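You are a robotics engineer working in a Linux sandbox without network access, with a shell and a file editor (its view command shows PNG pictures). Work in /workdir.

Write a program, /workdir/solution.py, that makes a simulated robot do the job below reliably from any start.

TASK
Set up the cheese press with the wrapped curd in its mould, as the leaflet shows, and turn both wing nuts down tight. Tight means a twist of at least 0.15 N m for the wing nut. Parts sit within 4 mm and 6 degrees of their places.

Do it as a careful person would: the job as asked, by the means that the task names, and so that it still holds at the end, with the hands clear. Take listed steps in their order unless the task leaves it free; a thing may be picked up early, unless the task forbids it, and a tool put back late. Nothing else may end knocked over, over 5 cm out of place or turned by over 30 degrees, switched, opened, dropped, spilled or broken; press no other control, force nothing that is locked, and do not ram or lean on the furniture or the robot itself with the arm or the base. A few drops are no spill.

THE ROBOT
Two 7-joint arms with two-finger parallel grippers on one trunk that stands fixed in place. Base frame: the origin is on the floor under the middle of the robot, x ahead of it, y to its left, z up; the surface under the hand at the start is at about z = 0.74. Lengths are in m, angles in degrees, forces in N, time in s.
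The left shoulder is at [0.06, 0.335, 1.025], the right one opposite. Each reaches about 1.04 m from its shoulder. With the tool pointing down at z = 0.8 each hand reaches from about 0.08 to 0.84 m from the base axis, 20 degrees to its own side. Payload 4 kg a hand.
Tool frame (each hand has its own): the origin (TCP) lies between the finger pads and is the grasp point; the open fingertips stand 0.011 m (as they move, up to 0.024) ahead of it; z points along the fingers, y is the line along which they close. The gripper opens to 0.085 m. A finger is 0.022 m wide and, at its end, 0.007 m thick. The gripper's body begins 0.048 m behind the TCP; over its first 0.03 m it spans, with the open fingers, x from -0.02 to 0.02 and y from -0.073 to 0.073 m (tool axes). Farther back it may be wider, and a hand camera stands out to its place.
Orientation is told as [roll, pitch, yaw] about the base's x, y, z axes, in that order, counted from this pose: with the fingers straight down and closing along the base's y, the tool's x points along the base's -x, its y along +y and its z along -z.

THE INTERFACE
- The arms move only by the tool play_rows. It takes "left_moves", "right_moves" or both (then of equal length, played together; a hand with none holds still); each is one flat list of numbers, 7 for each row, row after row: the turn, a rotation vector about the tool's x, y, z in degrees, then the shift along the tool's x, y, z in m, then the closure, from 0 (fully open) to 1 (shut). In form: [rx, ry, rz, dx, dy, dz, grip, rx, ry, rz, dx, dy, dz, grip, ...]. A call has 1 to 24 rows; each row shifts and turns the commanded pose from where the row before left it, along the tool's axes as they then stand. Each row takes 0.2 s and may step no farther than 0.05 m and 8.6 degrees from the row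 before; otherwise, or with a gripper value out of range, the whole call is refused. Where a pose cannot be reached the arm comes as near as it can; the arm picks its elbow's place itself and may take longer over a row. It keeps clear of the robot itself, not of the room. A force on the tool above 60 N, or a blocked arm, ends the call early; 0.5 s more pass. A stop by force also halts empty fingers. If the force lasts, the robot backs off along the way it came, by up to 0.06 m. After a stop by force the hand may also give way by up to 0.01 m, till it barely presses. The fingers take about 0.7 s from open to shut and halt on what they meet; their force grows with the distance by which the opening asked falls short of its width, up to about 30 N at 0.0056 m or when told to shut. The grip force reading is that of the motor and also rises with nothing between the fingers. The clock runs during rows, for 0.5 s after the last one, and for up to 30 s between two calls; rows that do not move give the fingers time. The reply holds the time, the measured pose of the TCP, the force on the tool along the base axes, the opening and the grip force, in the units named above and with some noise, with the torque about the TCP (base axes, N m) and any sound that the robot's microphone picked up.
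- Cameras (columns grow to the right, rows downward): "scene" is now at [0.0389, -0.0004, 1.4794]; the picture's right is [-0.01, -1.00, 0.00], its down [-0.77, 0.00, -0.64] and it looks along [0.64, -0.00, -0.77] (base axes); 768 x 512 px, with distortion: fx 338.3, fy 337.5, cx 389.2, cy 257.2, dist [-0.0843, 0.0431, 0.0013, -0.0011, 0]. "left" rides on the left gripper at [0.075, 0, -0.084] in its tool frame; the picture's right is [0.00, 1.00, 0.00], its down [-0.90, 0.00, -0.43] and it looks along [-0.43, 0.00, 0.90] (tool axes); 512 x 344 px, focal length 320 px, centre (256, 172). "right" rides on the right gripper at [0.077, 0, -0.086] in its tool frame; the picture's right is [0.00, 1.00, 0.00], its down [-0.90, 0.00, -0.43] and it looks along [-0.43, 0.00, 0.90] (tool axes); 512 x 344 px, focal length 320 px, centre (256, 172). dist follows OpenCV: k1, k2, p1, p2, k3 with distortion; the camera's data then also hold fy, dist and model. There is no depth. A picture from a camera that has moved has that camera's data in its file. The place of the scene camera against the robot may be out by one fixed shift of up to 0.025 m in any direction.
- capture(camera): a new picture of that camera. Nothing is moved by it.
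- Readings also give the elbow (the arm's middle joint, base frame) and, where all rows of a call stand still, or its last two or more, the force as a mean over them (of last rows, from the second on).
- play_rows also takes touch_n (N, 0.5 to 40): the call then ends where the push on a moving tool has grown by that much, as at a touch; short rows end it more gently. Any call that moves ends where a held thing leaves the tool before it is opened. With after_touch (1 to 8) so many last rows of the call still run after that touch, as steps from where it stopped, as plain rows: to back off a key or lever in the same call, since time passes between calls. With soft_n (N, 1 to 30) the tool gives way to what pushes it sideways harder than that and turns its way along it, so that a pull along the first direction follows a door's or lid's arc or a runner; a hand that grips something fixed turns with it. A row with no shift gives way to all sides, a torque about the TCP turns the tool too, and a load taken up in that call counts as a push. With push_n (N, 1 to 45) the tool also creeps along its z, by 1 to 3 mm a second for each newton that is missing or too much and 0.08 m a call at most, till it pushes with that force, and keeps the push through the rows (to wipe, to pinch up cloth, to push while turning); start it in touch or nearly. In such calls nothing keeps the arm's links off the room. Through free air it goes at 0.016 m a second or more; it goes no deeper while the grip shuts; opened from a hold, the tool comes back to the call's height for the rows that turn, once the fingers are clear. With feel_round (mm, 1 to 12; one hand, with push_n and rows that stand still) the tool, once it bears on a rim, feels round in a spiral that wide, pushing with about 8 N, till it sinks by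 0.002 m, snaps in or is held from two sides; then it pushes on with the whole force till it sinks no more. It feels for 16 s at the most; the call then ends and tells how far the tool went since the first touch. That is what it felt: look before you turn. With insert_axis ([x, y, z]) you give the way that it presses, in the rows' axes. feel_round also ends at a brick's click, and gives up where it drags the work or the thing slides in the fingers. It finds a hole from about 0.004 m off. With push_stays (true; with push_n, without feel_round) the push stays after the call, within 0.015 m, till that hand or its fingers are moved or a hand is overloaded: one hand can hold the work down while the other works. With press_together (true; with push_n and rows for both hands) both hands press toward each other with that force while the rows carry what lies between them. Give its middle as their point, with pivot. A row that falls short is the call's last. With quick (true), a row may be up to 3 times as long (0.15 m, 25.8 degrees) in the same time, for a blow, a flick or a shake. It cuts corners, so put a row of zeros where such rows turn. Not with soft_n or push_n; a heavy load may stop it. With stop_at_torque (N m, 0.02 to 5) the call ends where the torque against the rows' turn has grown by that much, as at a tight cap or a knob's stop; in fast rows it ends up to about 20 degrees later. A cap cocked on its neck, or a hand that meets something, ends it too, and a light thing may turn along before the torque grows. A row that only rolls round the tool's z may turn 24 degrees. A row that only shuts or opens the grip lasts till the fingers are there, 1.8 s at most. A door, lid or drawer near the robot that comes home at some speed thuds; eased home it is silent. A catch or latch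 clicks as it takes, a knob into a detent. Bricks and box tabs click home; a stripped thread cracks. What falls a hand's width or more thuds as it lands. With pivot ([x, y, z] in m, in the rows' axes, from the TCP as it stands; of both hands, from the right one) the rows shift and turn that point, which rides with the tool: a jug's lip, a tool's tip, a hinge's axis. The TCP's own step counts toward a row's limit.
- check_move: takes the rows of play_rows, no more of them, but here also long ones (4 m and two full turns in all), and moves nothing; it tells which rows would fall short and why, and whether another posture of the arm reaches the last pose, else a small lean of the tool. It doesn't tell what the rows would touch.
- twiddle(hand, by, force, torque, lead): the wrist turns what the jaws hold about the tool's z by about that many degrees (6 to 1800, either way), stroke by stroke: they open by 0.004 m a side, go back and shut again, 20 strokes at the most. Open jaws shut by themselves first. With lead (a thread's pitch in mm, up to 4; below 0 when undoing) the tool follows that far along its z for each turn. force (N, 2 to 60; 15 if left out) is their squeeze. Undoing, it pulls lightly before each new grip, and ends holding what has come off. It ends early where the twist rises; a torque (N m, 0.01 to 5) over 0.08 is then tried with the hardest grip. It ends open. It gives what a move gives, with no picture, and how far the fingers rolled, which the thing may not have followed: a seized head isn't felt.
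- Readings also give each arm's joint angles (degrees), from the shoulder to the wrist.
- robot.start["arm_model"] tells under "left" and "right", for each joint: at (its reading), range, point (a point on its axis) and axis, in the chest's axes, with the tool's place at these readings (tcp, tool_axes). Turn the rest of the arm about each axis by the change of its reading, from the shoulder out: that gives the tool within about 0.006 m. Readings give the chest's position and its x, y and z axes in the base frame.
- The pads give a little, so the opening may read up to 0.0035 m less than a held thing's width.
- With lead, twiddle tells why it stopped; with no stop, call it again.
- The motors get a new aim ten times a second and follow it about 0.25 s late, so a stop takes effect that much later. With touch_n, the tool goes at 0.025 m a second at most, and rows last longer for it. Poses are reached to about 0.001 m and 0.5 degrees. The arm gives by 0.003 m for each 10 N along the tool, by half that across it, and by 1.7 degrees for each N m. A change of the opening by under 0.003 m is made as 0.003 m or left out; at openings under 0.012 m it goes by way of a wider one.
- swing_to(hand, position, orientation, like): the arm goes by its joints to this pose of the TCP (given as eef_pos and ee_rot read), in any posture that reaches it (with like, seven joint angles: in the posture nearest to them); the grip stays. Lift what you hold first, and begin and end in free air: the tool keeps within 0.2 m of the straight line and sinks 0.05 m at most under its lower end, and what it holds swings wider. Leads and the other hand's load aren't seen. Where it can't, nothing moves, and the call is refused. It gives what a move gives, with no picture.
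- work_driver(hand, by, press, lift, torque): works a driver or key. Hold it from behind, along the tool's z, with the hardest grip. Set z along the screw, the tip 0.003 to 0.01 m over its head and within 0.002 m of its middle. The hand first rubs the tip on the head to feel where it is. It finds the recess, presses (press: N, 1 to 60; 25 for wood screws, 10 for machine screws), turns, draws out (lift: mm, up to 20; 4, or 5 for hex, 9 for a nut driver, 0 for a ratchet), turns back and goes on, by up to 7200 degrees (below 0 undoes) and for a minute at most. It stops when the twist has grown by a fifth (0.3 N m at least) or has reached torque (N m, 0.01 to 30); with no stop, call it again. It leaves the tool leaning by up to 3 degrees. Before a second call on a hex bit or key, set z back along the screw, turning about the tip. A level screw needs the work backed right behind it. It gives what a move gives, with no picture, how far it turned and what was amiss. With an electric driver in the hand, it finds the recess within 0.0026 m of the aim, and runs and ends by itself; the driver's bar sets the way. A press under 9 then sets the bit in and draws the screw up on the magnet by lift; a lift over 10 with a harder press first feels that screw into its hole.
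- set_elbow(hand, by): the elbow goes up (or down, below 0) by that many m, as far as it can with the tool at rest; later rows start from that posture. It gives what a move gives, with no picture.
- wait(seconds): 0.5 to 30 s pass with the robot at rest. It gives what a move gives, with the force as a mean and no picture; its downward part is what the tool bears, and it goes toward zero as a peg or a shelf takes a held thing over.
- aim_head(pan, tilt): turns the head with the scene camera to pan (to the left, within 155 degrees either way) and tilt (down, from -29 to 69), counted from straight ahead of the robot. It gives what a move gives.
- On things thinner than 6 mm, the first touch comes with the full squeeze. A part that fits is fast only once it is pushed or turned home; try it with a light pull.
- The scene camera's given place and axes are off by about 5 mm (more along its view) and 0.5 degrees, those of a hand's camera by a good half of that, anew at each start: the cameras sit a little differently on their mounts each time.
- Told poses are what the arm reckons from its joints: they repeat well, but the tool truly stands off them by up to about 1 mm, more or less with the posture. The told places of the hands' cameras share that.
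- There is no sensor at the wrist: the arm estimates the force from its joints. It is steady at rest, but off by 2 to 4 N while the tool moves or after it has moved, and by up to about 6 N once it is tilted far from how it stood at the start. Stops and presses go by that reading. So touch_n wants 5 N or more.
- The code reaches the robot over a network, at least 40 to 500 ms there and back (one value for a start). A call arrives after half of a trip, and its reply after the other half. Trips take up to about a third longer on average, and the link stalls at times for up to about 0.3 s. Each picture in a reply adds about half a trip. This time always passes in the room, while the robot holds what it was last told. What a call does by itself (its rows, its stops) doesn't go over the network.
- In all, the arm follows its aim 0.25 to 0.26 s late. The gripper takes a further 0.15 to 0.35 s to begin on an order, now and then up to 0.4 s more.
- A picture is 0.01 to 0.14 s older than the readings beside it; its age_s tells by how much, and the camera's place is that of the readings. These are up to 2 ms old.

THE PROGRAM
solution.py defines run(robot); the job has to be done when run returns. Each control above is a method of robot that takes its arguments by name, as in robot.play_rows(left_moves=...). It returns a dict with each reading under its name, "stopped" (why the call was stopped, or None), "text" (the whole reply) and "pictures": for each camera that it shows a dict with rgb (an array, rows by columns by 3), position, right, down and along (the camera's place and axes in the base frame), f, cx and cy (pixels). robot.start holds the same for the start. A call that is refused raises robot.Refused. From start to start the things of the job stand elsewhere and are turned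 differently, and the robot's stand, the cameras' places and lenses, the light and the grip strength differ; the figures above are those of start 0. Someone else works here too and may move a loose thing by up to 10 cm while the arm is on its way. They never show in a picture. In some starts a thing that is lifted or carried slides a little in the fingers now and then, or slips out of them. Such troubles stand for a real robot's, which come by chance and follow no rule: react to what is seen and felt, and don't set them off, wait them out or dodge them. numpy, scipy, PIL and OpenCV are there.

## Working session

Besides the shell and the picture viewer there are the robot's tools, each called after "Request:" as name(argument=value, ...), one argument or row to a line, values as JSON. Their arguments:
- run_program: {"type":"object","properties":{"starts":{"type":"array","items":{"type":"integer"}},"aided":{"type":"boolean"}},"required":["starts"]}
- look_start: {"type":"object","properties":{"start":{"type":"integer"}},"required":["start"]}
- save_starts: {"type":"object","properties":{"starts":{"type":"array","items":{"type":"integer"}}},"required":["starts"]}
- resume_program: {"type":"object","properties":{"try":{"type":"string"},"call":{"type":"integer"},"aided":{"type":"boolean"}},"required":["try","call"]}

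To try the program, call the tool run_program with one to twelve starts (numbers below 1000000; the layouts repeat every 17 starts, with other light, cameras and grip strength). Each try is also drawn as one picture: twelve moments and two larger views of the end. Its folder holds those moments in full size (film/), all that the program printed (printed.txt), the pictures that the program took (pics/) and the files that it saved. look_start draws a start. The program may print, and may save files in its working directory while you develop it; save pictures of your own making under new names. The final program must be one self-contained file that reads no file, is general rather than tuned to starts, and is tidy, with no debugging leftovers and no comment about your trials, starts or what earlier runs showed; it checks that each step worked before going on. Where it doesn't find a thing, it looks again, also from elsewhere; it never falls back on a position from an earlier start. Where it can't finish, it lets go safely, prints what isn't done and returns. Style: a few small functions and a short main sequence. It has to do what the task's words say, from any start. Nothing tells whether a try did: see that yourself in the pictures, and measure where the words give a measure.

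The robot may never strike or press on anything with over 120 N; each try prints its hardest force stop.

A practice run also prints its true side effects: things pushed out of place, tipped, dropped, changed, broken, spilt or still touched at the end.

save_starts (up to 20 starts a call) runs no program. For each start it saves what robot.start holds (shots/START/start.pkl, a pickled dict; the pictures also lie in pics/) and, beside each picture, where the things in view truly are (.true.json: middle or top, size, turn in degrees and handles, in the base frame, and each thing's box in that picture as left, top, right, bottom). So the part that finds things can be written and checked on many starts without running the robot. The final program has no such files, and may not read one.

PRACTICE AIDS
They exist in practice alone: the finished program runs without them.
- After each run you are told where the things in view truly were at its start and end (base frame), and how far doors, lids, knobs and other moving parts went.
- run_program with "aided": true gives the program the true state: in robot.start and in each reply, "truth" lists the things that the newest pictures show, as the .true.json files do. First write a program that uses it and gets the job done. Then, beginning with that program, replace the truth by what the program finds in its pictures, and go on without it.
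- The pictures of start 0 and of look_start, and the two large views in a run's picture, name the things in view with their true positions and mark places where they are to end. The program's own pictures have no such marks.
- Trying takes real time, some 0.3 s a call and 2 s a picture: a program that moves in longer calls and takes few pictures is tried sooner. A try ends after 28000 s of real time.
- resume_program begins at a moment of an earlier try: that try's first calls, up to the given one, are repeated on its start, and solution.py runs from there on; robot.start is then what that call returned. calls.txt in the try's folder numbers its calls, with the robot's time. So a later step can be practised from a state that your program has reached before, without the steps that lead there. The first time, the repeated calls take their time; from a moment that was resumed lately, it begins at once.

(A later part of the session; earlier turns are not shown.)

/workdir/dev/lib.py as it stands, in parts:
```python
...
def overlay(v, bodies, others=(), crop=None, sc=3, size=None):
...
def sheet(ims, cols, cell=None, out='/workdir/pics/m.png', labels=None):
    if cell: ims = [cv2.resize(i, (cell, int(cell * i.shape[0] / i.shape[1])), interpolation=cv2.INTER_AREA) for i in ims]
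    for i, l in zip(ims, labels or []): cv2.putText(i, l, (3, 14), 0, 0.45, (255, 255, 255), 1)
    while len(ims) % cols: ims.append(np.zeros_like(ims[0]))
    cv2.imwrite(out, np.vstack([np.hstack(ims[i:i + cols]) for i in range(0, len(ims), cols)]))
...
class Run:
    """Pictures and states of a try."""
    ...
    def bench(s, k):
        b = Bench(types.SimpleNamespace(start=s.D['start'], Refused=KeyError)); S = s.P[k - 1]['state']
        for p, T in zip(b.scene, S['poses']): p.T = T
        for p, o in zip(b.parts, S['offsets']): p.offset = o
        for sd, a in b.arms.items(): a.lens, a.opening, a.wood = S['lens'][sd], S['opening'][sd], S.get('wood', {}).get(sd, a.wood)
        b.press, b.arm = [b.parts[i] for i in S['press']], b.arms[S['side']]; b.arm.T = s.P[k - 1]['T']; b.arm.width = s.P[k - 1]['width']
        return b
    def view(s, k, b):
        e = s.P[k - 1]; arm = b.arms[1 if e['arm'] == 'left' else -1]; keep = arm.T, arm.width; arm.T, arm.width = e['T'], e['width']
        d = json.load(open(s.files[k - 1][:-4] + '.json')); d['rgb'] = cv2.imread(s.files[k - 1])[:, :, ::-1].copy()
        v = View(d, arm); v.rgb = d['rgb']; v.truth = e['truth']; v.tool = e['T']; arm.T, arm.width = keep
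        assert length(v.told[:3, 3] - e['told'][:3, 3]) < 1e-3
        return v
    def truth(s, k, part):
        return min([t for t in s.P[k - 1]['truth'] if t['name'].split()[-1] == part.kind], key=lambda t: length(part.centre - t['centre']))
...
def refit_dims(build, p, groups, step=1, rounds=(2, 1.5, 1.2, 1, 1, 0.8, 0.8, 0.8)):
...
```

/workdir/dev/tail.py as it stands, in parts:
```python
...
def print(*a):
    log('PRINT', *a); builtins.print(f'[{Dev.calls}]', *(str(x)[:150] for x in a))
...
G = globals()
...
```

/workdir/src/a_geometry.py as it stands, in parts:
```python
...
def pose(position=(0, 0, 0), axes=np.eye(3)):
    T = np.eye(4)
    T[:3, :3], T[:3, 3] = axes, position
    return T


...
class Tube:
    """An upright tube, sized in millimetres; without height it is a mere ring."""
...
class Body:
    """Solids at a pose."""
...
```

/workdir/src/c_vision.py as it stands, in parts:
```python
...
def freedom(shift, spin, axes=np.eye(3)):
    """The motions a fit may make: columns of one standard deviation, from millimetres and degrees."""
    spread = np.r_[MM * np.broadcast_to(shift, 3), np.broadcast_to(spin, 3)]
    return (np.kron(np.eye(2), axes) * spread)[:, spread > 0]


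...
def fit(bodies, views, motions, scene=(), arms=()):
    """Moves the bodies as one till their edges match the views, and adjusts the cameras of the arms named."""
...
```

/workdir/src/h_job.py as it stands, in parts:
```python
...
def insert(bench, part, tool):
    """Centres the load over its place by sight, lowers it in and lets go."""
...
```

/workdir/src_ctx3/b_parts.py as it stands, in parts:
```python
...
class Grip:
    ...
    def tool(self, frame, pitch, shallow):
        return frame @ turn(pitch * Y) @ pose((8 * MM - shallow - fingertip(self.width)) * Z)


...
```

```bash
cd /workdir && F='lens|  press'; echo == 30; grep -B8 "curd was not found" runs/023_start30/log.txt | grep -vE "$F" | cut -c1-190;  grep "search.* curd" runs/023_start30/log.txt | cut -c1-190; echo == 19; grep -B14 "curd has slipped" runs/023_start19/log.txt | grep -vE "$F" | cut -c1-190; echo == 27; grep -B42 "does not go" runs/023_start27/log.txt | grep -E "plan|fit .* dish|lower|hold" | cut -c1-190
```

```text
== 30
[277 337s p51] seated True [-1.7  1.3 30.1] mould [0.3981 0.1178 0.7714] tilt 0.0 yaw 57.8 ERR [ 1.1 -1.2  1.4] foot 1.4 true tilt 0 yaw 88.0
[277 337s p51] ===== put_on curd real 678 cpu 78
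[296 363s p55]   fit 0.78 n3 v4 base [0.3963 0.117  0.7407] tilt 0.0 yaw -92.1 ERR [0.3 0.  0.9] foot 0.7 true tilt 0 yaw 88.0
[308 378s p58] search False 0.01 3s curd [0.7088 0.4347 0.7528] tilt 17.1 yaw -0.4 ERR [ 75.7 633.2   5.1] foot 10.5 true tilt 25 yaw 166.0
[308 378s p58] search False 0.01 4s curd [0.7088 0.4347 0.7528] tilt 17.1 yaw -0.4 ERR [ 75.7 633.2   5.1] foot 10.5 true tilt 25 yaw 166.0
[308 378s p58] PRINT Trying again: the curd was not found
[59 54s p12] search True 0.57 2s curd [0.7088 0.4347 0.7528] tilt 17.1 yaw -0.4 ERR [ 75.7 633.2   5.1] foot 10.5 true tilt 25 yaw 165.0
[308 378s p58] search False 0.01 3s curd [0.7088 0.4347 0.7528] tilt 17.1 yaw -0.4 ERR [ 75.7 633.2   5.1] foot 10.5 true tilt 25 yaw 166.0
[308 378s p58] search False 0.01 4s curd [0.7088 0.4347 0.7528] tilt 17.1 yaw -0.4 ERR [ 75.7 633.2   5.1] foot 10.5 true tilt 25 yaw 166.0
[363 434s p70] search True 0.59 2s curd [ 0.6314 -0.195   0.7497] tilt 25.8 yaw -0.3 ERR [0.  0.2 0.8] foot 4.3 true tilt 25 yaw 166.0
[394 476s p77] search True 0.49 0s curd [ 0.6326 -0.1962  0.7508] tilt 26.0 yaw -0.2 ERR [ 1.2 -1.   1.9] foot 5.3 true tilt 25 yaw 166.0
== 19
[274 339s p51] seated True [-0.2  0.4 30.2] mould [0.3569 0.148  0.771 ] tilt 0.0 yaw 134.0 ERR [ 0.9 -1.   1. ] foot 1.0 true tilt 0 yaw -85.0
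[274 339s p51] ===== put_on curd real 720 cpu 73
[288 357s p54] search True 0.42 3s curd [ 0.654  -0.2776  0.751 ] tilt 0.0 yaw -0.1 ERR [ 0.  -0.6  2.1] foot 2.0 true tilt 0 yaw -110.0
[288 357s p54] plan curd 2s right grip 0 | [ 0.654  -0.2776  0.7957] lean 0 q [-13.  60. -40.  70.  38.  64. -29.] | [0.3569 0.148  0.8636] lean 0 q [ 38.  50. -40.  75.  33.  66.  53.]
[289 364s p54] jaw 0.0720 width 0.0722 gf 0.0
[293 366s p55]   fit 0.41 n1 v1 curd [ 0.6538 -0.2773  0.751 ] tilt 0.0 yaw -0.1 ERR [-0.2 -0.3  2.1] foot 2.0 true tilt 0 yaw -110.0
[297 371s p55] lower ends -0.9 above; z 0.7948 F [-2.1 -0.4 -0.1] q [ 1. 53. -7. 71.  6. 56. -9.]
[298 372s p55] jaw 0.0455 width 0.0444 gf 15.2
[299 373s p55]     play_rows stopped in row 3 (right hand): the held thing left the tool
[301 374s p56]   fit 0.32 n1 v1 curd [ 0.6512 -0.2788  0.7609] tilt 1.4 yaw -0.1 ERR [-2.  -0.3 12. ] foot 11.4 true tilt 0 yaw -109.0
[301 374s p56]   hold [-3.2  0.5 44.6] [178.3  -0.   -0.4] w 0.0459 gf 0.2
[308 385s p57]   fit 0.17 n1 v1 curd [0.3636 0.142  0.8548] tilt 3.3 yaw 133.4 ERR [-290.3  419.3  106. ] foot 104.6 true tilt 0 yaw -109.0
[308 385s p57] PRINT Trying again: the curd has slipped
== 27
[129 185s p25]   fit 0.61 n1 v1 dish [0.6734 0.2306 0.7497] tilt 0.0 yaw 0.0 ERR [-0.6 -1.4  0.7] foot 0.7 true tilt 0 yaw 14.0
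[133 191s p25] lower ends 0.2 above; z 0.7802 F [ 0.6 -1.  -1.1] q [ 10.  51.   6.  78.  -6.  50. -63.]
[137 195s p26]   fit 0.58 n1 v1 dish [0.6713 0.2318 0.7676] tilt 2.2 yaw -0.0 ERR [-0.4 -0.1  3.6] foot 2.5 true tilt 0 yaw 13.0
[137 195s p26]   hold [-0.5 51.2 27.6] [-155.1  -89.6   -3.5] w 0.004 gf 38.7
[143 203s p27]   fit 0.49 n1 v1 dish [0.3444 0.1095 0.7913] tilt 4.4 yaw -146.4 ERR [ 0.1 -0.1  3.3] foot 0.2 true tilt 0 yaw -133.0
[143 203s p27]   hold [-0.7 50.3 27.8] [-155.5  -89.9   -6.9] w 0.004 gf 38.7
[148 208s p28]   fit 0.48 n1 v1 dish [0.3424 0.1091 0.7804] tilt 0.8 yaw -146.3 ERR [0.3 0.2 3.4] foot 7.7 true tilt 4 yaw -133.0
[148 208s p28]   hold [-0.5 50.  28. ] [-155.1  -89.6   -6.3] w 0.004 gf 38.5
[153 214s p28] lower ends 7.5 above; z 0.7980 F [ 0.   0.1 -0.2] q [  6.  39. -33. 113.  28.  36.  30.]
[156 216s p29]   fit 0.50 n1 v1 dish [0.3419 0.1096 0.7832] tilt 1.6 yaw -146.4 ERR [0.9 0.3 3.2] foot 5.7 true tilt 3 yaw -133.0
[156 216s p29]   hold [-1.  50.  28.1] [155.6  90.    8.7] w 0.004 gf 38.9
[161 220s p30]   fit 0.49 n1 v1 dish [0.3412 0.1099 0.7807] tilt 0.3 yaw -146.5 ERR [0.2 0.8 3.7] foot 7.4 true tilt 4 yaw -133.0
[161 220s p30]   hold [-1.2 50.3 28. ] [-155.6  -90.    -9. ] w 0.004 gf 39.0
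[166 226s p30] lower ends 8.1 above; z 0.7984 F [-1.5  1.4 -0.7] q [  4.  39. -35. 114.  27.  35.  31.]
[169 228s p31]   fit 0.51 n1 v1 dish [0.3418 0.1099 0.7831] tilt 1.7 yaw -146.5 ERR [1.  0.7 3.1] foot 6.4 true tilt 4 yaw -133.0
[169 228s p31]   hold [-1.7 50.2 27.8] [154.6  89.4  11.2] w 0.004 gf 39.0
[174 232s p32]   fit 0.50 n1 v1 dish [0.3422 0.1093 0.7807] tilt 0.3 yaw -146.5 ERR [0.2 0.3 3.7] foot 8.5 true tilt 4 yaw -133.0
[174 232s p32]   hold [-1.5 50.1 28.1] [154.6  89.4  11.2] w 0.004 gf 38.2
[179 238s p32] lower ends 7.8 above; z 0.7985 F [-0.9 -0.4 -1.9] q [  2.  39. -35. 116.  27.  32.  32.]
[182 240s p33]   fit 0.51 n1 v1 dish [0.3425 0.1088 0.7838] tilt 1.8 yaw -146.1 ERR [0.5 0.6 3.8] foot 6.1 true tilt 3 yaw -132.0
[182 240s p33]   hold [-1.5 50.2 27.7] [153.6  88.9  13.9] w 0.004 gf 38.6
[187 244s p34]   fit 0.52 n1 v1 dish [0.3426 0.1102 0.7808] tilt 0.3 yaw -146.1 ERR [0.6 1.2 3.8] foot 7.5 true tilt 5 yaw -132.0
[187 244s p34]   hold [-1.6 50.2 28.3] [153.4  88.7  13.8] w 0.004 gf 38.5
[192 251s p34] lower ends 7.6 above; z 0.7986 F [-0.1 -0.1 -0.7] q [  0.  39. -36. 117.  27.  30.  34.]
```

```bash
cd /workdir && F='lens|  press'; echo == 25; grep -B52 "does not go" runs/023_start25/log.txt | grep -E "plan|fit .* (dish|base)|lower" | cut -c1-190; for s in 20 25; do echo == $s; grep -B6 "nut is no longer" runs/023_start$s/log.txt | grep -vE "$F"| cut -c1-190; done
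```

```text
== 25
[203 273s p41]   fit 0.53 n1 v4 base [0.3341 0.0746 0.7402] tilt 0.0 yaw -84.9 ERR [0.1 1.6 0.4] foot 0.2 true tilt 0 yaw -86.0
[203 273s p41]   fit 0.64 n1 v4 base [0.3342 0.0748 0.7408] tilt 0.0 yaw -86.2 ERR [0.2 1.8 1. ] foot 0.8 true tilt 0 yaw -86.0 lens right [ 3.7 -1.4 -0.3] [-0.25 -0.51  0.31]
[224 301s p45]   fit 0.71 n1 v4 base [0.3335 0.0742 0.7402] tilt 0.0 yaw -86.0 ERR [-0.5  1.2  0.4] foot 0.2 true tilt 0 yaw -86.0
[224 301s p45]   fit 0.71 n1 v4 base [0.3337 0.0744 0.7409] tilt 0.0 yaw -86.3 ERR [-0.3  1.4  1.1] foot 0.9 true tilt 0 yaw -86.0 lens left [-4.2  4.2 -9.9] [-0.24  0.22 -0.01]
[237 316s p48] plan dish 2s left grip 0 | [0.6057 0.2498 0.7793] lean 0 q [-13.  57. -40.  82.  40.  56. -22.] | [0.3861 0.0777 0.7973] lean 0 q [ 11.  42. -40. 111.  41.  42.  11.]
[243 327s p49]   fit 0.57 n1 v1 dish [0.5917 0.1988 0.7489] tilt 0.0 yaw 0.0 ERR [-1.3  0.8 -0.1] foot -0.1 true tilt 0 yaw -170.0
[245 331s p49] lower ends -0.4 above; z 0.7789 F [-0.4 -0.5  0.8] q [ -2.  51. -18.  82.  18.  50.  -7.]
[249 335s p50]   fit 0.55 n1 v1 dish [0.5916 0.2018 0.7654] tilt 4.2 yaw -0.1 ERR [-1.1  1.2  1.4] foot -1.6 true tilt 0 yaw -170.0
[255 341s p51]   fit 0.53 n1 v1 dish [0.336  0.0767 0.7927] tilt 4.8 yaw -71.7 ERR [0.7 2.  3.7] foot 0.2 true tilt 1 yaw 118.0
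[255 341s p51]   fit 0.58 n1 v1 base [0.3343 0.0748 0.7409] tilt 0.0 yaw -86.4 ERR [0.3 1.8 1.1] foot 0.9 true tilt 0 yaw -86.0
[259 344s p52]   fit 0.53 n1 v1 dish [0.3342 0.0749 0.7804] tilt 0.3 yaw -71.4 ERR [1.2 1.9 3.4] foot 8.2 true tilt 4 yaw 119.0
[259 344s p52]   fit 0.75 n1 v1 base [0.3344 0.0749 0.7409] tilt 0.0 yaw -86.5 ERR [0.4 1.9 1.1] foot 0.9 true tilt 0 yaw -86.0
[264 350s p52] lower ends 6.6 above; z 0.7962 F [-1.4 -0.2  0.1] q [  8.  42. -38. 112.  34.  37.  20.]
[267 352s p53]   fit 0.53 n1 v1 dish [0.3341 0.0754 0.7836] tilt 3.4 yaw -71.5 ERR [1.2 1.8 3.6] foot 3.4 true tilt 3 yaw 119.0
[267 352s p53]   fit 0.74 n1 v1 base [0.3344 0.0748 0.7409] tilt 0.0 yaw -86.5 ERR [0.4 1.8 1.1] foot 0.9 true tilt 0 yaw -86.0
[272 356s p54]   fit 0.53 n1 v1 dish [0.3344 0.0753 0.7802] tilt 0.4 yaw -71.5 ERR [0.4 2.4 3.2] foot 8.8 true tilt 4 yaw 119.0
[272 356s p54]   fit 0.76 n1 v1 base [0.3342 0.0752 0.7409] tilt 0.0 yaw -86.5 ERR [0.2 2.2 1.1] foot 0.9 true tilt 0 yaw -86.0
[275 361s p54] lower ends 6.6 above; z 0.7965 F [-2.3  0.8  1.9] q [  6.  41. -39. 114.  34.  33.  21.]
[278 363s p55]   fit 0.55 n1 v1 dish [0.3337 0.0753 0.7828] tilt 3.5 yaw -71.6 ERR [0.7 1.8 3.7] foot 2.5 true tilt 2 yaw 119.0
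[278 363s p55]   fit 0.75 n1 v1 base [0.3343 0.0749 0.7409] tilt 0.0 yaw -86.5 ERR [0.3 1.9 1.1] foot 0.9 true tilt 0 yaw -86.0
[283 367s p56]   fit 0.54 n1 v1 dish [0.3355 0.0741 0.779 ] tilt 2.6 yaw -71.1 ERR [0.5 2.5 3.9] foot 9.5 true tilt 6 yaw 121.0
[283 367s p56]   fit 0.69 n1 v1 base [0.3344 0.0752 0.7409] tilt 0.0 yaw -86.5 ERR [0.4 2.2 1.1] foot 0.9 true tilt 0 yaw -86.0
[288 373s p56] lower ends 6.6 above; z 0.7981 F [-0.3  0.9 -0.3] q [  4.  41. -40. 114.  33.  33.  23.]
[291 375s p57]   fit 0.54 n1 v1 dish [0.3352 0.0753 0.7841] tilt 2.6 yaw -71.6 ERR [1.3 1.9 4. ] foot 4.6 true tilt 3 yaw 120.0
[291 375s p57]   fit 0.65 n1 v1 base [0.3343 0.075  0.7409] tilt 0.0 yaw -86.5 ERR [0.3 2.  1.1] foot 0.9 true tilt 0 yaw -86.0
[296 379s p58]   fit 0.54 n1 v1 dish [0.3349 0.0748 0.7806] tilt 0.5 yaw -71.6 ERR [1.  1.8 3.6] foot 9.2 true tilt 5 yaw 120.0
[296 379s p58]   fit 0.74 n1 v1 base [0.3345 0.075  0.7409] tilt 0.0 yaw -86.4 ERR [0.5 2.  1.1] foot 0.9 true tilt 0 yaw -86.0
[301 385s p58] lower ends 6.7 above; z 0.7981 F [-0.8 -0.4 -1.6] q [  2.  41. -40. 116.  33.  29.  24.]
== 20
[688 1036s p132] search True 0.69 0s nut [ 0.4524 -0.1023  0.7406] tilt 0.0 yaw 73.3 ERR [0.4 0.7 0.8] foot 0.6 true tilt 0 yaw 74.0
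[688 1036s p132] plan nut 1s right grip 0 | [ 0.4524 -0.1023  0.775 ] lean 0 q [  5.  49. -40. 104.  44.  44.   5.] | [0.3154 0.1004 0.9233] lean 0 q [ 36.  38. -40.  85.  26.  66. -47.]
[689 1040s p132] jaw 0.0300 width 0.0304 gf 0.0
[694 1047s p133]   fit 0.13 n1 v1 nut [ 0.462  -0.1023  0.7406] tilt 0.0 yaw 73.3 ERR [-39.   28.7  -8.2] foot -8.4 true tilt 0 yaw -129.0
[694 1047s p133] PRINT Trying again: the nut is no longer where it was
== 25
[852 1084s p161] lower ends 7.1 above; z 0.7777 F [-2.2 -2.6  0.1] q [-35.  87. -65.  81.  11.  42.  94.]
[853 1085s p161] jaw 0.0540 width 0.0544 gf 0.1
[867 1102s p164] search True 0.38 7s nut [ 0.6072 -0.1105  0.7454] tilt 0.0 yaw 16.5 ERR [ 2.2  1.5 -3.4] foot -3.6 true tilt 0 yaw -164.0
[867 1102s p164] plan nut 2s right grip 0 | [ 0.6072 -0.1105  0.7738] lean 0 q [  3.  61. -40.  73.  40.  61. -31.] | [0.3297 0.1526 0.9182] lean 0 q [ 41.  45. -40.  73.  29.  71. -48.]
[868 1113s p164] jaw 0.0300 width 0.0304 gf 0.0
[873 1119s p165]   fit 0.72 n1 v1 nut [ 0.604  -0.1119  0.7454] tilt 0.0 yaw 16.5 ERR [-1.   0.1 -3.4] foot -3.6 true tilt 0 yaw -164.0
[873 1119s p165] PRINT Trying again: the nut is no longer where it was
```

```bash
cd /workdir && grep -E "lens right" runs/023_start25/log.txt | sed -E 's/(fit [0-9.]+ n. v[0-9]+).*lens right/\1 R/; s/lens left.*//' | head -14; for s in 18 19 20 21 22 24 25 27 30 31 32; do sed -n '/===== put_on curd/,/===== put_on follower/p' runs/023_start$s/log.txt | grep -E "jaw 0.04|  hold" | sed -E 's/.*jaw/jaw/; s/.*hold.*w /w /' | tr '\n' ';'; echo; done
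export OMP_NUM_THREADS=1 OPENBLAS_NUM_THREADS=1; cat > /tmp/a.py <<'E'
import sys; sys.path.insert(0,'dev')
from lib import *
ims=[]
for name,k in (('023_start27',26),('023_start27',28),('023_start25',50),('023_start25',52),('023_start33',27),('023_start18',31)):
    r=Run(name); b=r.bench(k); v=r.view(k,b); d=b.parts[1]
    fit([d],[v],freedom((3,1,3),(2,5,2),v.tool[:3,:3]),b.scene)
    ims.append(overlay(v,[d],b.scene,sc=2))
sheet(ims,2,800)
E
python /tmp/a.py
```

```text
[55 53s p12]   fit 0.79 n0 v6 R [ 2.9 -0.1  0.1] [-0.06 -0.04  0.27]
[58 58s p12]   fit 0.56 n1 v12 R [ 3.2 -0.   0.1] [-0.02 -0.14  0.29] 
[185 228s p37]   fit 0.80 n0 v6 R [ 3.2 -0.   0.1] [-0.07 -0.13  0.31]
[187 232s p37]   fit 0.68 n1 v12 R [ 3.  -0.1  0.1] [-0.1  -0.07  0.3 ] 
[203 273s p41]   fit 0.64 n1 v4 R [ 3.7 -1.4 -0.3] [-0.25 -0.51  0.31]
[361 441s p70]   fit 0.82 n0 v6 R [ 3.2 -0.1  0.3] [-0.09 -0.16  0.3 ]
[363 446s p70]   fit 0.68 n1 v12 R [ 3.1 -0.   0.3] [-0.05 -0.08  0.28] 
[380 473s p74]   fit 0.63 n1 v4 R [ 3.6 -1.  -0.2] [-0.19 -0.51  0.22]
[479 595s p93]   fit 0.63 n1 v4 R [ 3.6 -1.6 -0.3] [-0.28 -0.49  0.26]
[544 679s p104]   fit 0.63 n1 v4 R [ 3.5 -1.3 -0. ] [-0.23 -0.49  0.51]
[606 763s p115]   fit 0.61 n1 v4 R [ 3.8 -1.3 -0.4] [-0.25 -0.55  0.45]
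[818 1026s p156]   fit 0.58 n1 v4 R [ 4.2 -1.9 -0.2] [-0.35 -0.6   0.54]
[903 1147s p171]   fit 0.82 n0 v6 R [ 3.3 -0.1  0.3] [-0.07 -0.21  0.34]
[931 1175s p177]   fit 0.80 n1 v12 R [ 2.8 -0.1  0.3] [-0.02  0.02  0.28] 
jaw 0.0455 width 0.0456 gf 1.4;w 0.0456 gf 1.5;w 0.0456 gf 0.8;w 0.0456 gf 1.3;
jaw 0.0455 width 0.0444 gf 15.2;w 0.0459 gf 0.2;jaw 0.0455 width 0.0455 gf 1.0;jaw 0.0449 width 0.0451 gf 2.1;w 0.0451 gf 1.7;w 0.0451 gf 1.7;w 0.0451 gf 1.4;
jaw 0.0455 width 0.0456 gf 1.5;w 0.0456 gf 1.6;w 0.0456 gf 1.1;w 0.0456 gf 1.4;
jaw 0.0455 width 0.0448 gf 1.9;w 0.0448 gf 1.5;w 0.0448 gf 1.1;w 0.0448 gf 2.2;
jaw 0.0455 width 0.0455 gf 2.0;w 0.0455 gf 1.2;w 0.0455 gf 1.3;w 0.0455 gf 1.2;
jaw 0.0455 width 0.0461 gf 1.7;w 0.0461 gf 1.2;w 0.0461 gf 0.8;w 0.0455 gf 1.4;
jaw 0.0455 width 0.0464 gf 2.0;w 0.046 gf 1.0;w 0.046 gf 1.7;w 0.046 gf 0.7;
jaw 0.0455 width 0.0452 gf 2.7;w 0.0452 gf 1.8;w 0.0452 gf 2.1;w 0.0452 gf 1.7;
jaw 0.0455 width 0.0452 gf 2.7;w 0.0449 gf 1.8;w 0.0449 gf 1.7;w 0.0452 gf 1.5;
jaw 0.0455 width 0.0465 gf 2.1;w 0.0458 gf 1.1;w 0.0458 gf 1.2;w 0.0458 gf 0.7;
jaw 0.0455 width 0.0460 gf 2.4;w 0.046 gf 1.1;w 0.046 gf 1.2;w 0.046 gf 1.0;
```

View /workdir/pics/m.png

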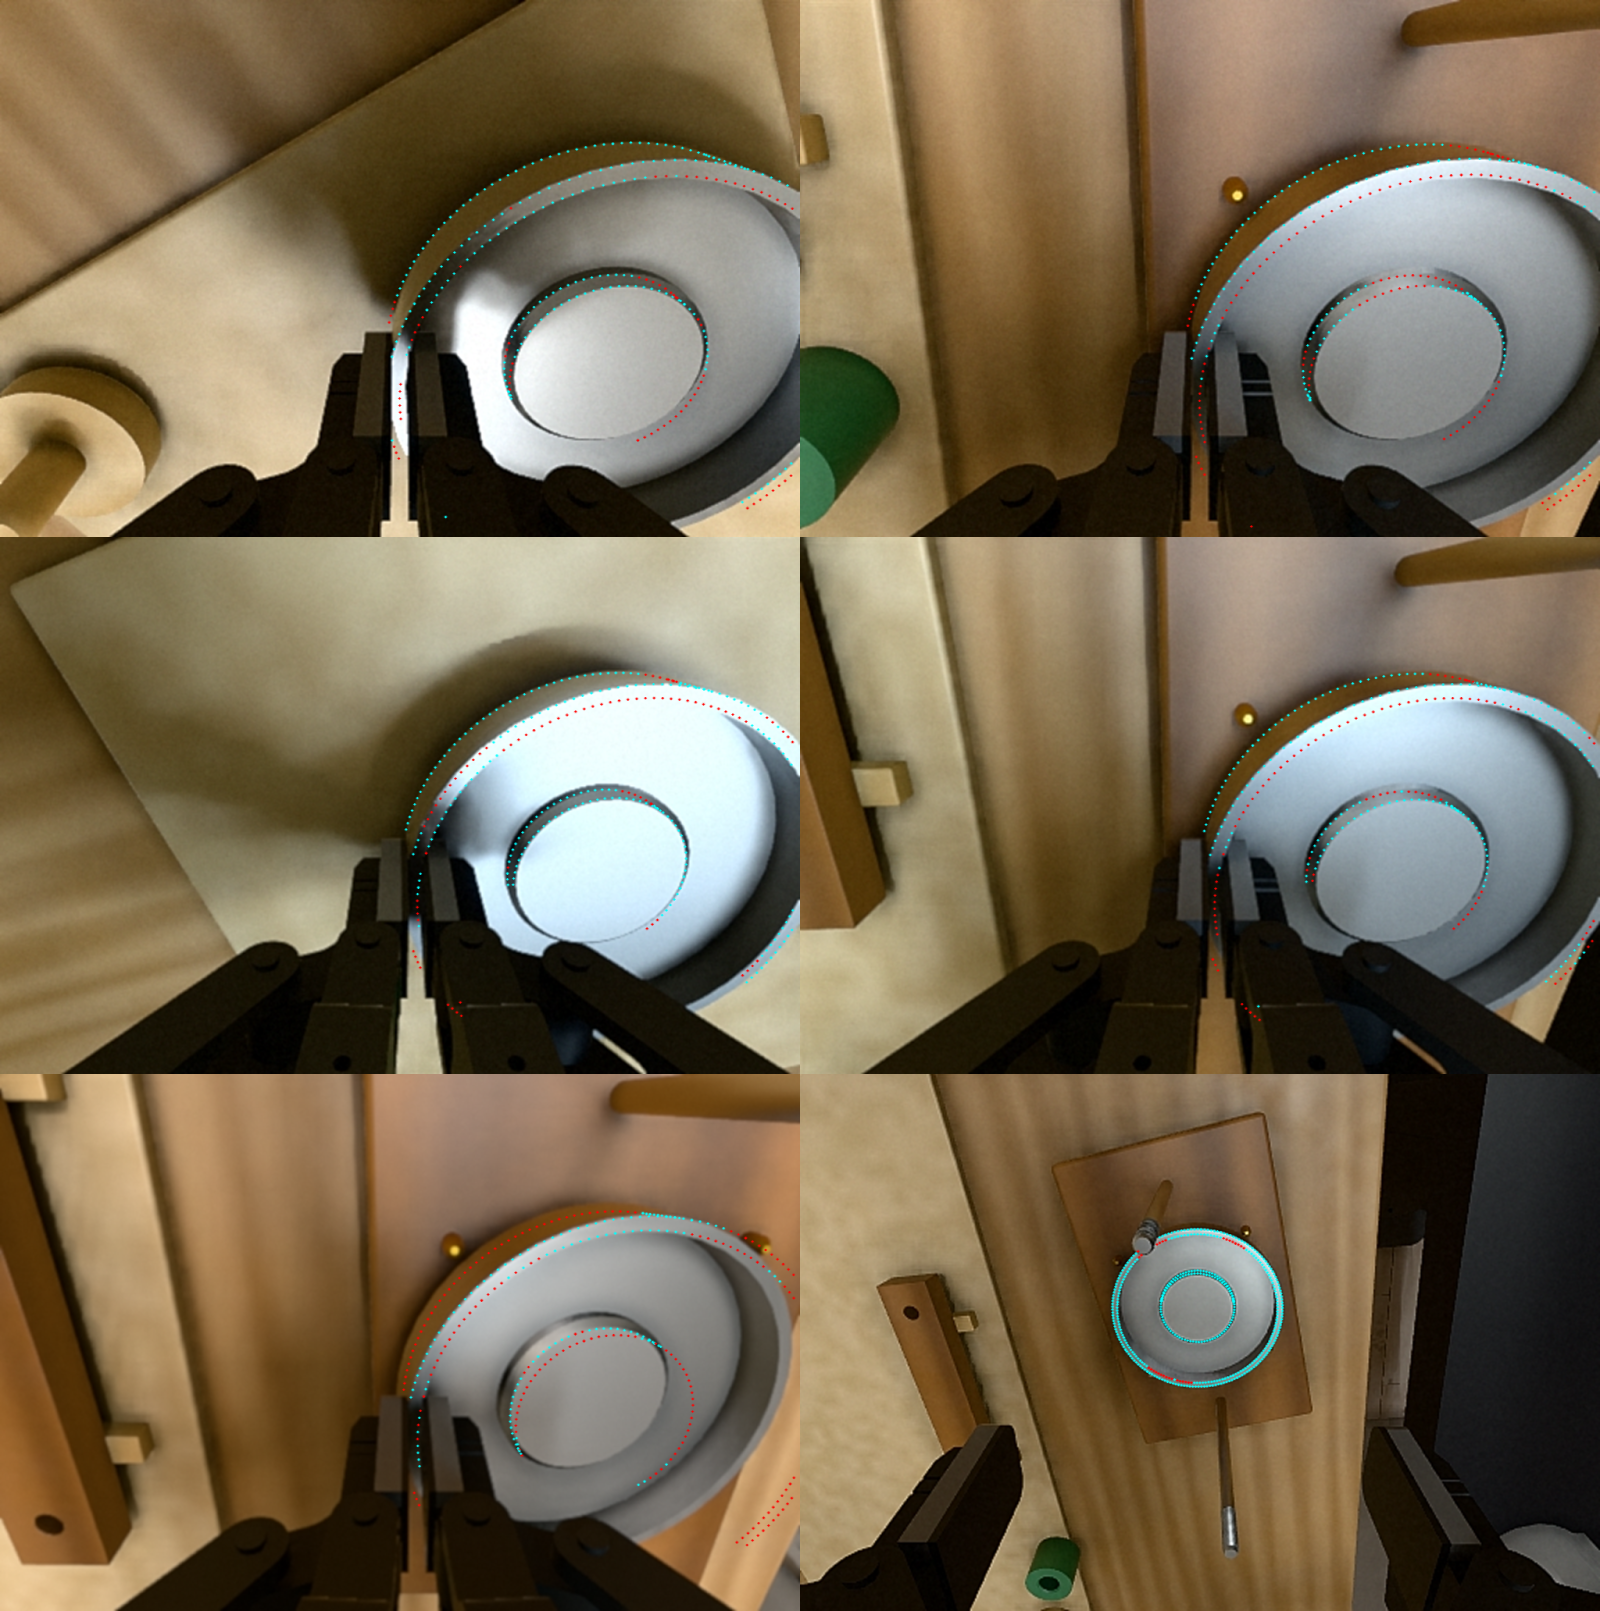

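```bash
cd /workdir && export OMP_NUM_THREADS=1 OPENBLAS_NUM_THREADS=1; cat > dev/t30.py <<'E'
import sys; sys.path.insert(0,'dev')
from lib import *
groups=[]; ims=[]
for s in (18,19,20,21,22,24,25,27,30,31,32,33):
    r=Run(f'023_start{s}')
    k=[i+1 for i,e in enumerate(r.P) if e['load']==1][0]
    b=r.bench(k); v=r.view(k,b); d=b.parts[1]; t=r.truth(k,d)
    if t['tilt']>1: continue
    T=pose([*t['centre'][:2], t['centre'][2]-0.009])
    d.T=T; q=fit([d],[v],freedom(1.5,0.3)); print(s,k,t['tilt'],round(q,2),1000*(d.centre-t['centre']))
    groups.append(dict(T=d.T,views=[v]))
    ims.append(overlay(v,[d],sc=2)[100:,400:])
sheet(ims[:6],3,620)
def build(p): return [Tube(0,p[0],0,p[1]),Tube(p[2],p[3],p[4],p[5]),Tube(0,p[6],p[1],p[7])]
refit_dims(build,[51.4,3.5,51,54,0,18,24,9.5],groups,2,rounds=(3,2.5,2,1.5,1.2,1,1))
E
python dev/t30.py
```

```text
18 26 1 0.59 [ 0.6672  0.7028 -0.5799]
19 30 1 0.49 [ 0.9931 -0.454   0.1223]
20 26 0 0.51 [ 0.0408 -0.5311 -0.4695]
21 30 1 0.6 [ 0.5863  0.5816 -0.1986]
22 30 1 0.56 [0.6236 0.2728 1.885 ]
24 37 0 0.53 [0.2716 0.6002 0.2215]
25 50 0 0.54 [-1.1992 -0.2403 -1.5724]
27 26 0 0.52 [ 0.2704 -1.0145  0.1722]
31 30 1 0.52 [-0.2928 -0.4802  1.9704]
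32 40 1 0.57 [-0.2949  2.0059  0.1923]
33 26 0 0.53 [ 0.0038 -0.9664 -2.2495]
[51.4   2.07 50.46 54.27  0.58 18.15 23.56 10.23] [0.61 0.51 0.52 0.61 0.59 0.54 0.54 0.54 0.52 0.6  0.53]
[51.4   1.22 50.59 54.19  0.83 18.34 23.27 10.43] [0.71 0.69 0.73 0.72 0.68 0.66 0.7  0.74 0.64 0.76 0.69]
[51.4   0.55 50.49 54.15  1.15 18.47 23.15 10.55] [0.79 0.77 0.8  0.79 0.79 0.74 0.74 0.81 0.7  0.81 0.72]
[52.81  0.31 50.52 54.17  1.95 18.42 23.13 10.42] [0.75 0.68 0.71 0.74 0.69 0.66 0.67 0.69 0.66 0.76 0.64]
[52.84  0.28 50.56 54.19  2.02 18.45 23.11 10.41] [0.78 0.74 0.77 0.77 0.74 0.71 0.68 0.76 0.68 0.78 0.69]
[52.86  0.24 50.56 54.21  1.99 18.4  23.11 10.33] [0.77 0.75 0.77 0.77 0.74 0.71 0.68 0.76 0.68 0.77 0.7 ]
[52.85  0.24 50.56 54.21  1.98 18.4  23.11 10.34] [0.77 0.75 0.77 0.77 0.74 0.71 0.68 0.76 0.68 0.77 0.7 ]
```

View /workdir/pics/m.png

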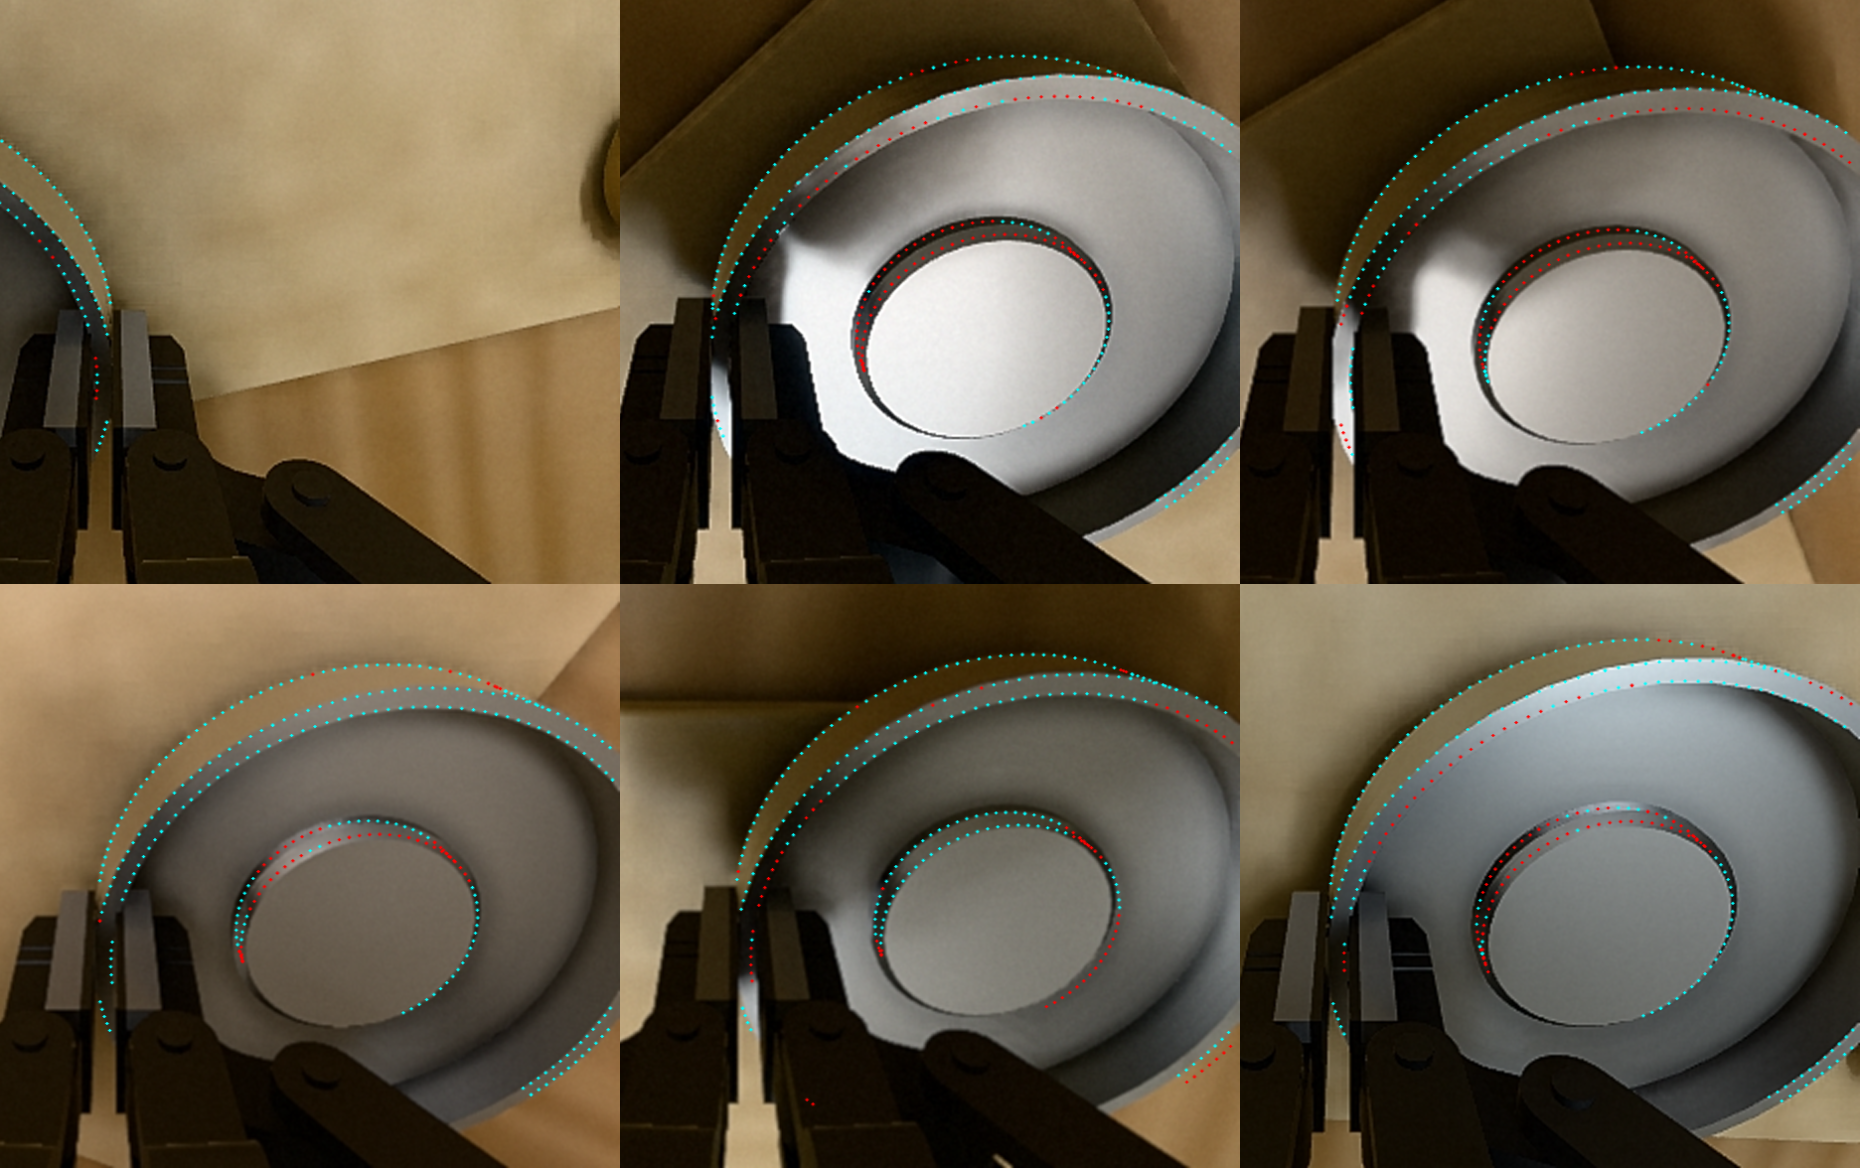

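```bash
cd /workdir && export OMP_NUM_THREADS=1 OPENBLAS_NUM_THREADS=1; cat > dev/t30.py <<'E'
import sys; sys.path.insert(0,'dev')
from lib import *
groups=[]
for s in (18,19,20,21,22,24,25,27,30,31,32,33):
    r=Run(f'023_start{s}')
    k=[i+1 for i,e in enumerate(r.P) if e['load']==1][0]
    b=r.bench(k+8); v=r.view(k,b); d=b.parts[1]; t=r.truth(k,d)
    if t['tilt']>1: continue
    d.T=pose([*t['centre'][:2], t['centre'][2]-0.009]); fit([d],[v],freedom(1.5,0.3))
    groups.append(dict(T=d.T,views=[v]))
    vs=[r.view(j,b) for j in range(k-4,k)]; t=r.truth(k-1,d)
    if t['tilt']==0:
        d.T=pose([*t['centre'][:2], t['centre'][2]-0.009])
        if fit([d],vs,freedom(1.5,0.3))>0.5: groups.append(dict(T=d.T,views=vs))
def build(p): return [Tube(0,p[1]+0.4,0.3,p[3]-0.3),Tube(p[1],p[0],0,p[2]),Tube(0,p[4],p[3],p[3]),Tube(0,p[5],p[3],p[3]),Tube(0,p[6],p[3]-0.8,p[7])]
p=refit_dims(build,[54.1,50.6,18,3,49.5,24.5,23.1,10],groups,2,rounds=(3,2.5,2,1.5,1.2,1,1,.8,.8))
ims=[overlay(G['views'][0],[Body(build(p),2,G['T'])],sc=2)[100:,400:] for G in groups if len(G['views'])==1]
sheet(ims[1:4],3,620)
E
python dev/t30.py | cut -c1-150
```

```text
[53.85 49.98 17.77  2.53 49.75 24.45 23.4  10.23] [0.76 0.76 0.73 0.7  0.76 0.72 0.77 0.68 0.73 0.72 0.7  0.73 0.71 0.7  0.75 0.7  0.66 0.67 0.77 0.71
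[53.84 50.12 16.93  1.59 50.18 24.41 23.36  9.29] [0.69 0.77 0.69 0.73 0.7  0.75 0.69 0.74 0.7  0.75 0.63 0.76 0.69 0.72 0.69 0.73 0.63 0.71 0.71 0.73
[53.84 50.1  16.59  1.33 50.49 24.45 23.28  9.05] [0.71 0.8  0.7  0.76 0.73 0.78 0.72 0.76 0.71 0.78 0.66 0.8  0.72 0.76 0.73 0.76 0.64 0.74 0.74 0.77
[53.86 50.15 16.72  1.87 50.49 24.62 23.17  9.11] [0.77 0.84 0.77 0.8  0.81 0.83 0.77 0.8  0.79 0.83 0.72 0.84 0.77 0.8  0.8  0.81 0.72 0.78 0.8  0.82
[53.87 50.16 16.75  2.06 50.49 24.77 23.08  8.97] [0.8  0.85 0.8  0.81 0.82 0.84 0.8  0.81 0.8  0.84 0.74 0.86 0.77 0.81 0.82 0.82 0.73 0.79 0.82 0.83
[53.88 50.18 16.77  2.18 50.49 24.88 23.02  8.74] [0.81 0.85 0.82 0.82 0.85 0.85 0.82 0.82 0.82 0.85 0.77 0.86 0.78 0.82 0.84 0.83 0.74 0.8  0.85 0.84
[53.88 50.17 16.76  2.41 50.49 24.96 23.01  8.71] [0.81 0.86 0.84 0.83 0.87 0.85 0.82 0.82 0.83 0.86 0.78 0.87 0.79 0.83 0.85 0.84 0.75 0.8  0.85 0.84
[53.9  50.19 16.77  2.48 50.49 25.02 22.99  8.63] [0.81 0.86 0.84 0.83 0.87 0.86 0.82 0.82 0.83 0.86 0.78 0.87 0.79 0.83 0.86 0.84 0.75 0.8  0.85 0.85
[53.9  50.18 16.76  2.61 50.49 25.06 22.99  8.65] [0.81 0.87 0.84 0.83 0.87 0.86 0.82 0.82 0.82 0.86 0.78 0.87 0.79 0.83 0.86 0.84 0.76 0.8  0.85 0.85
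```

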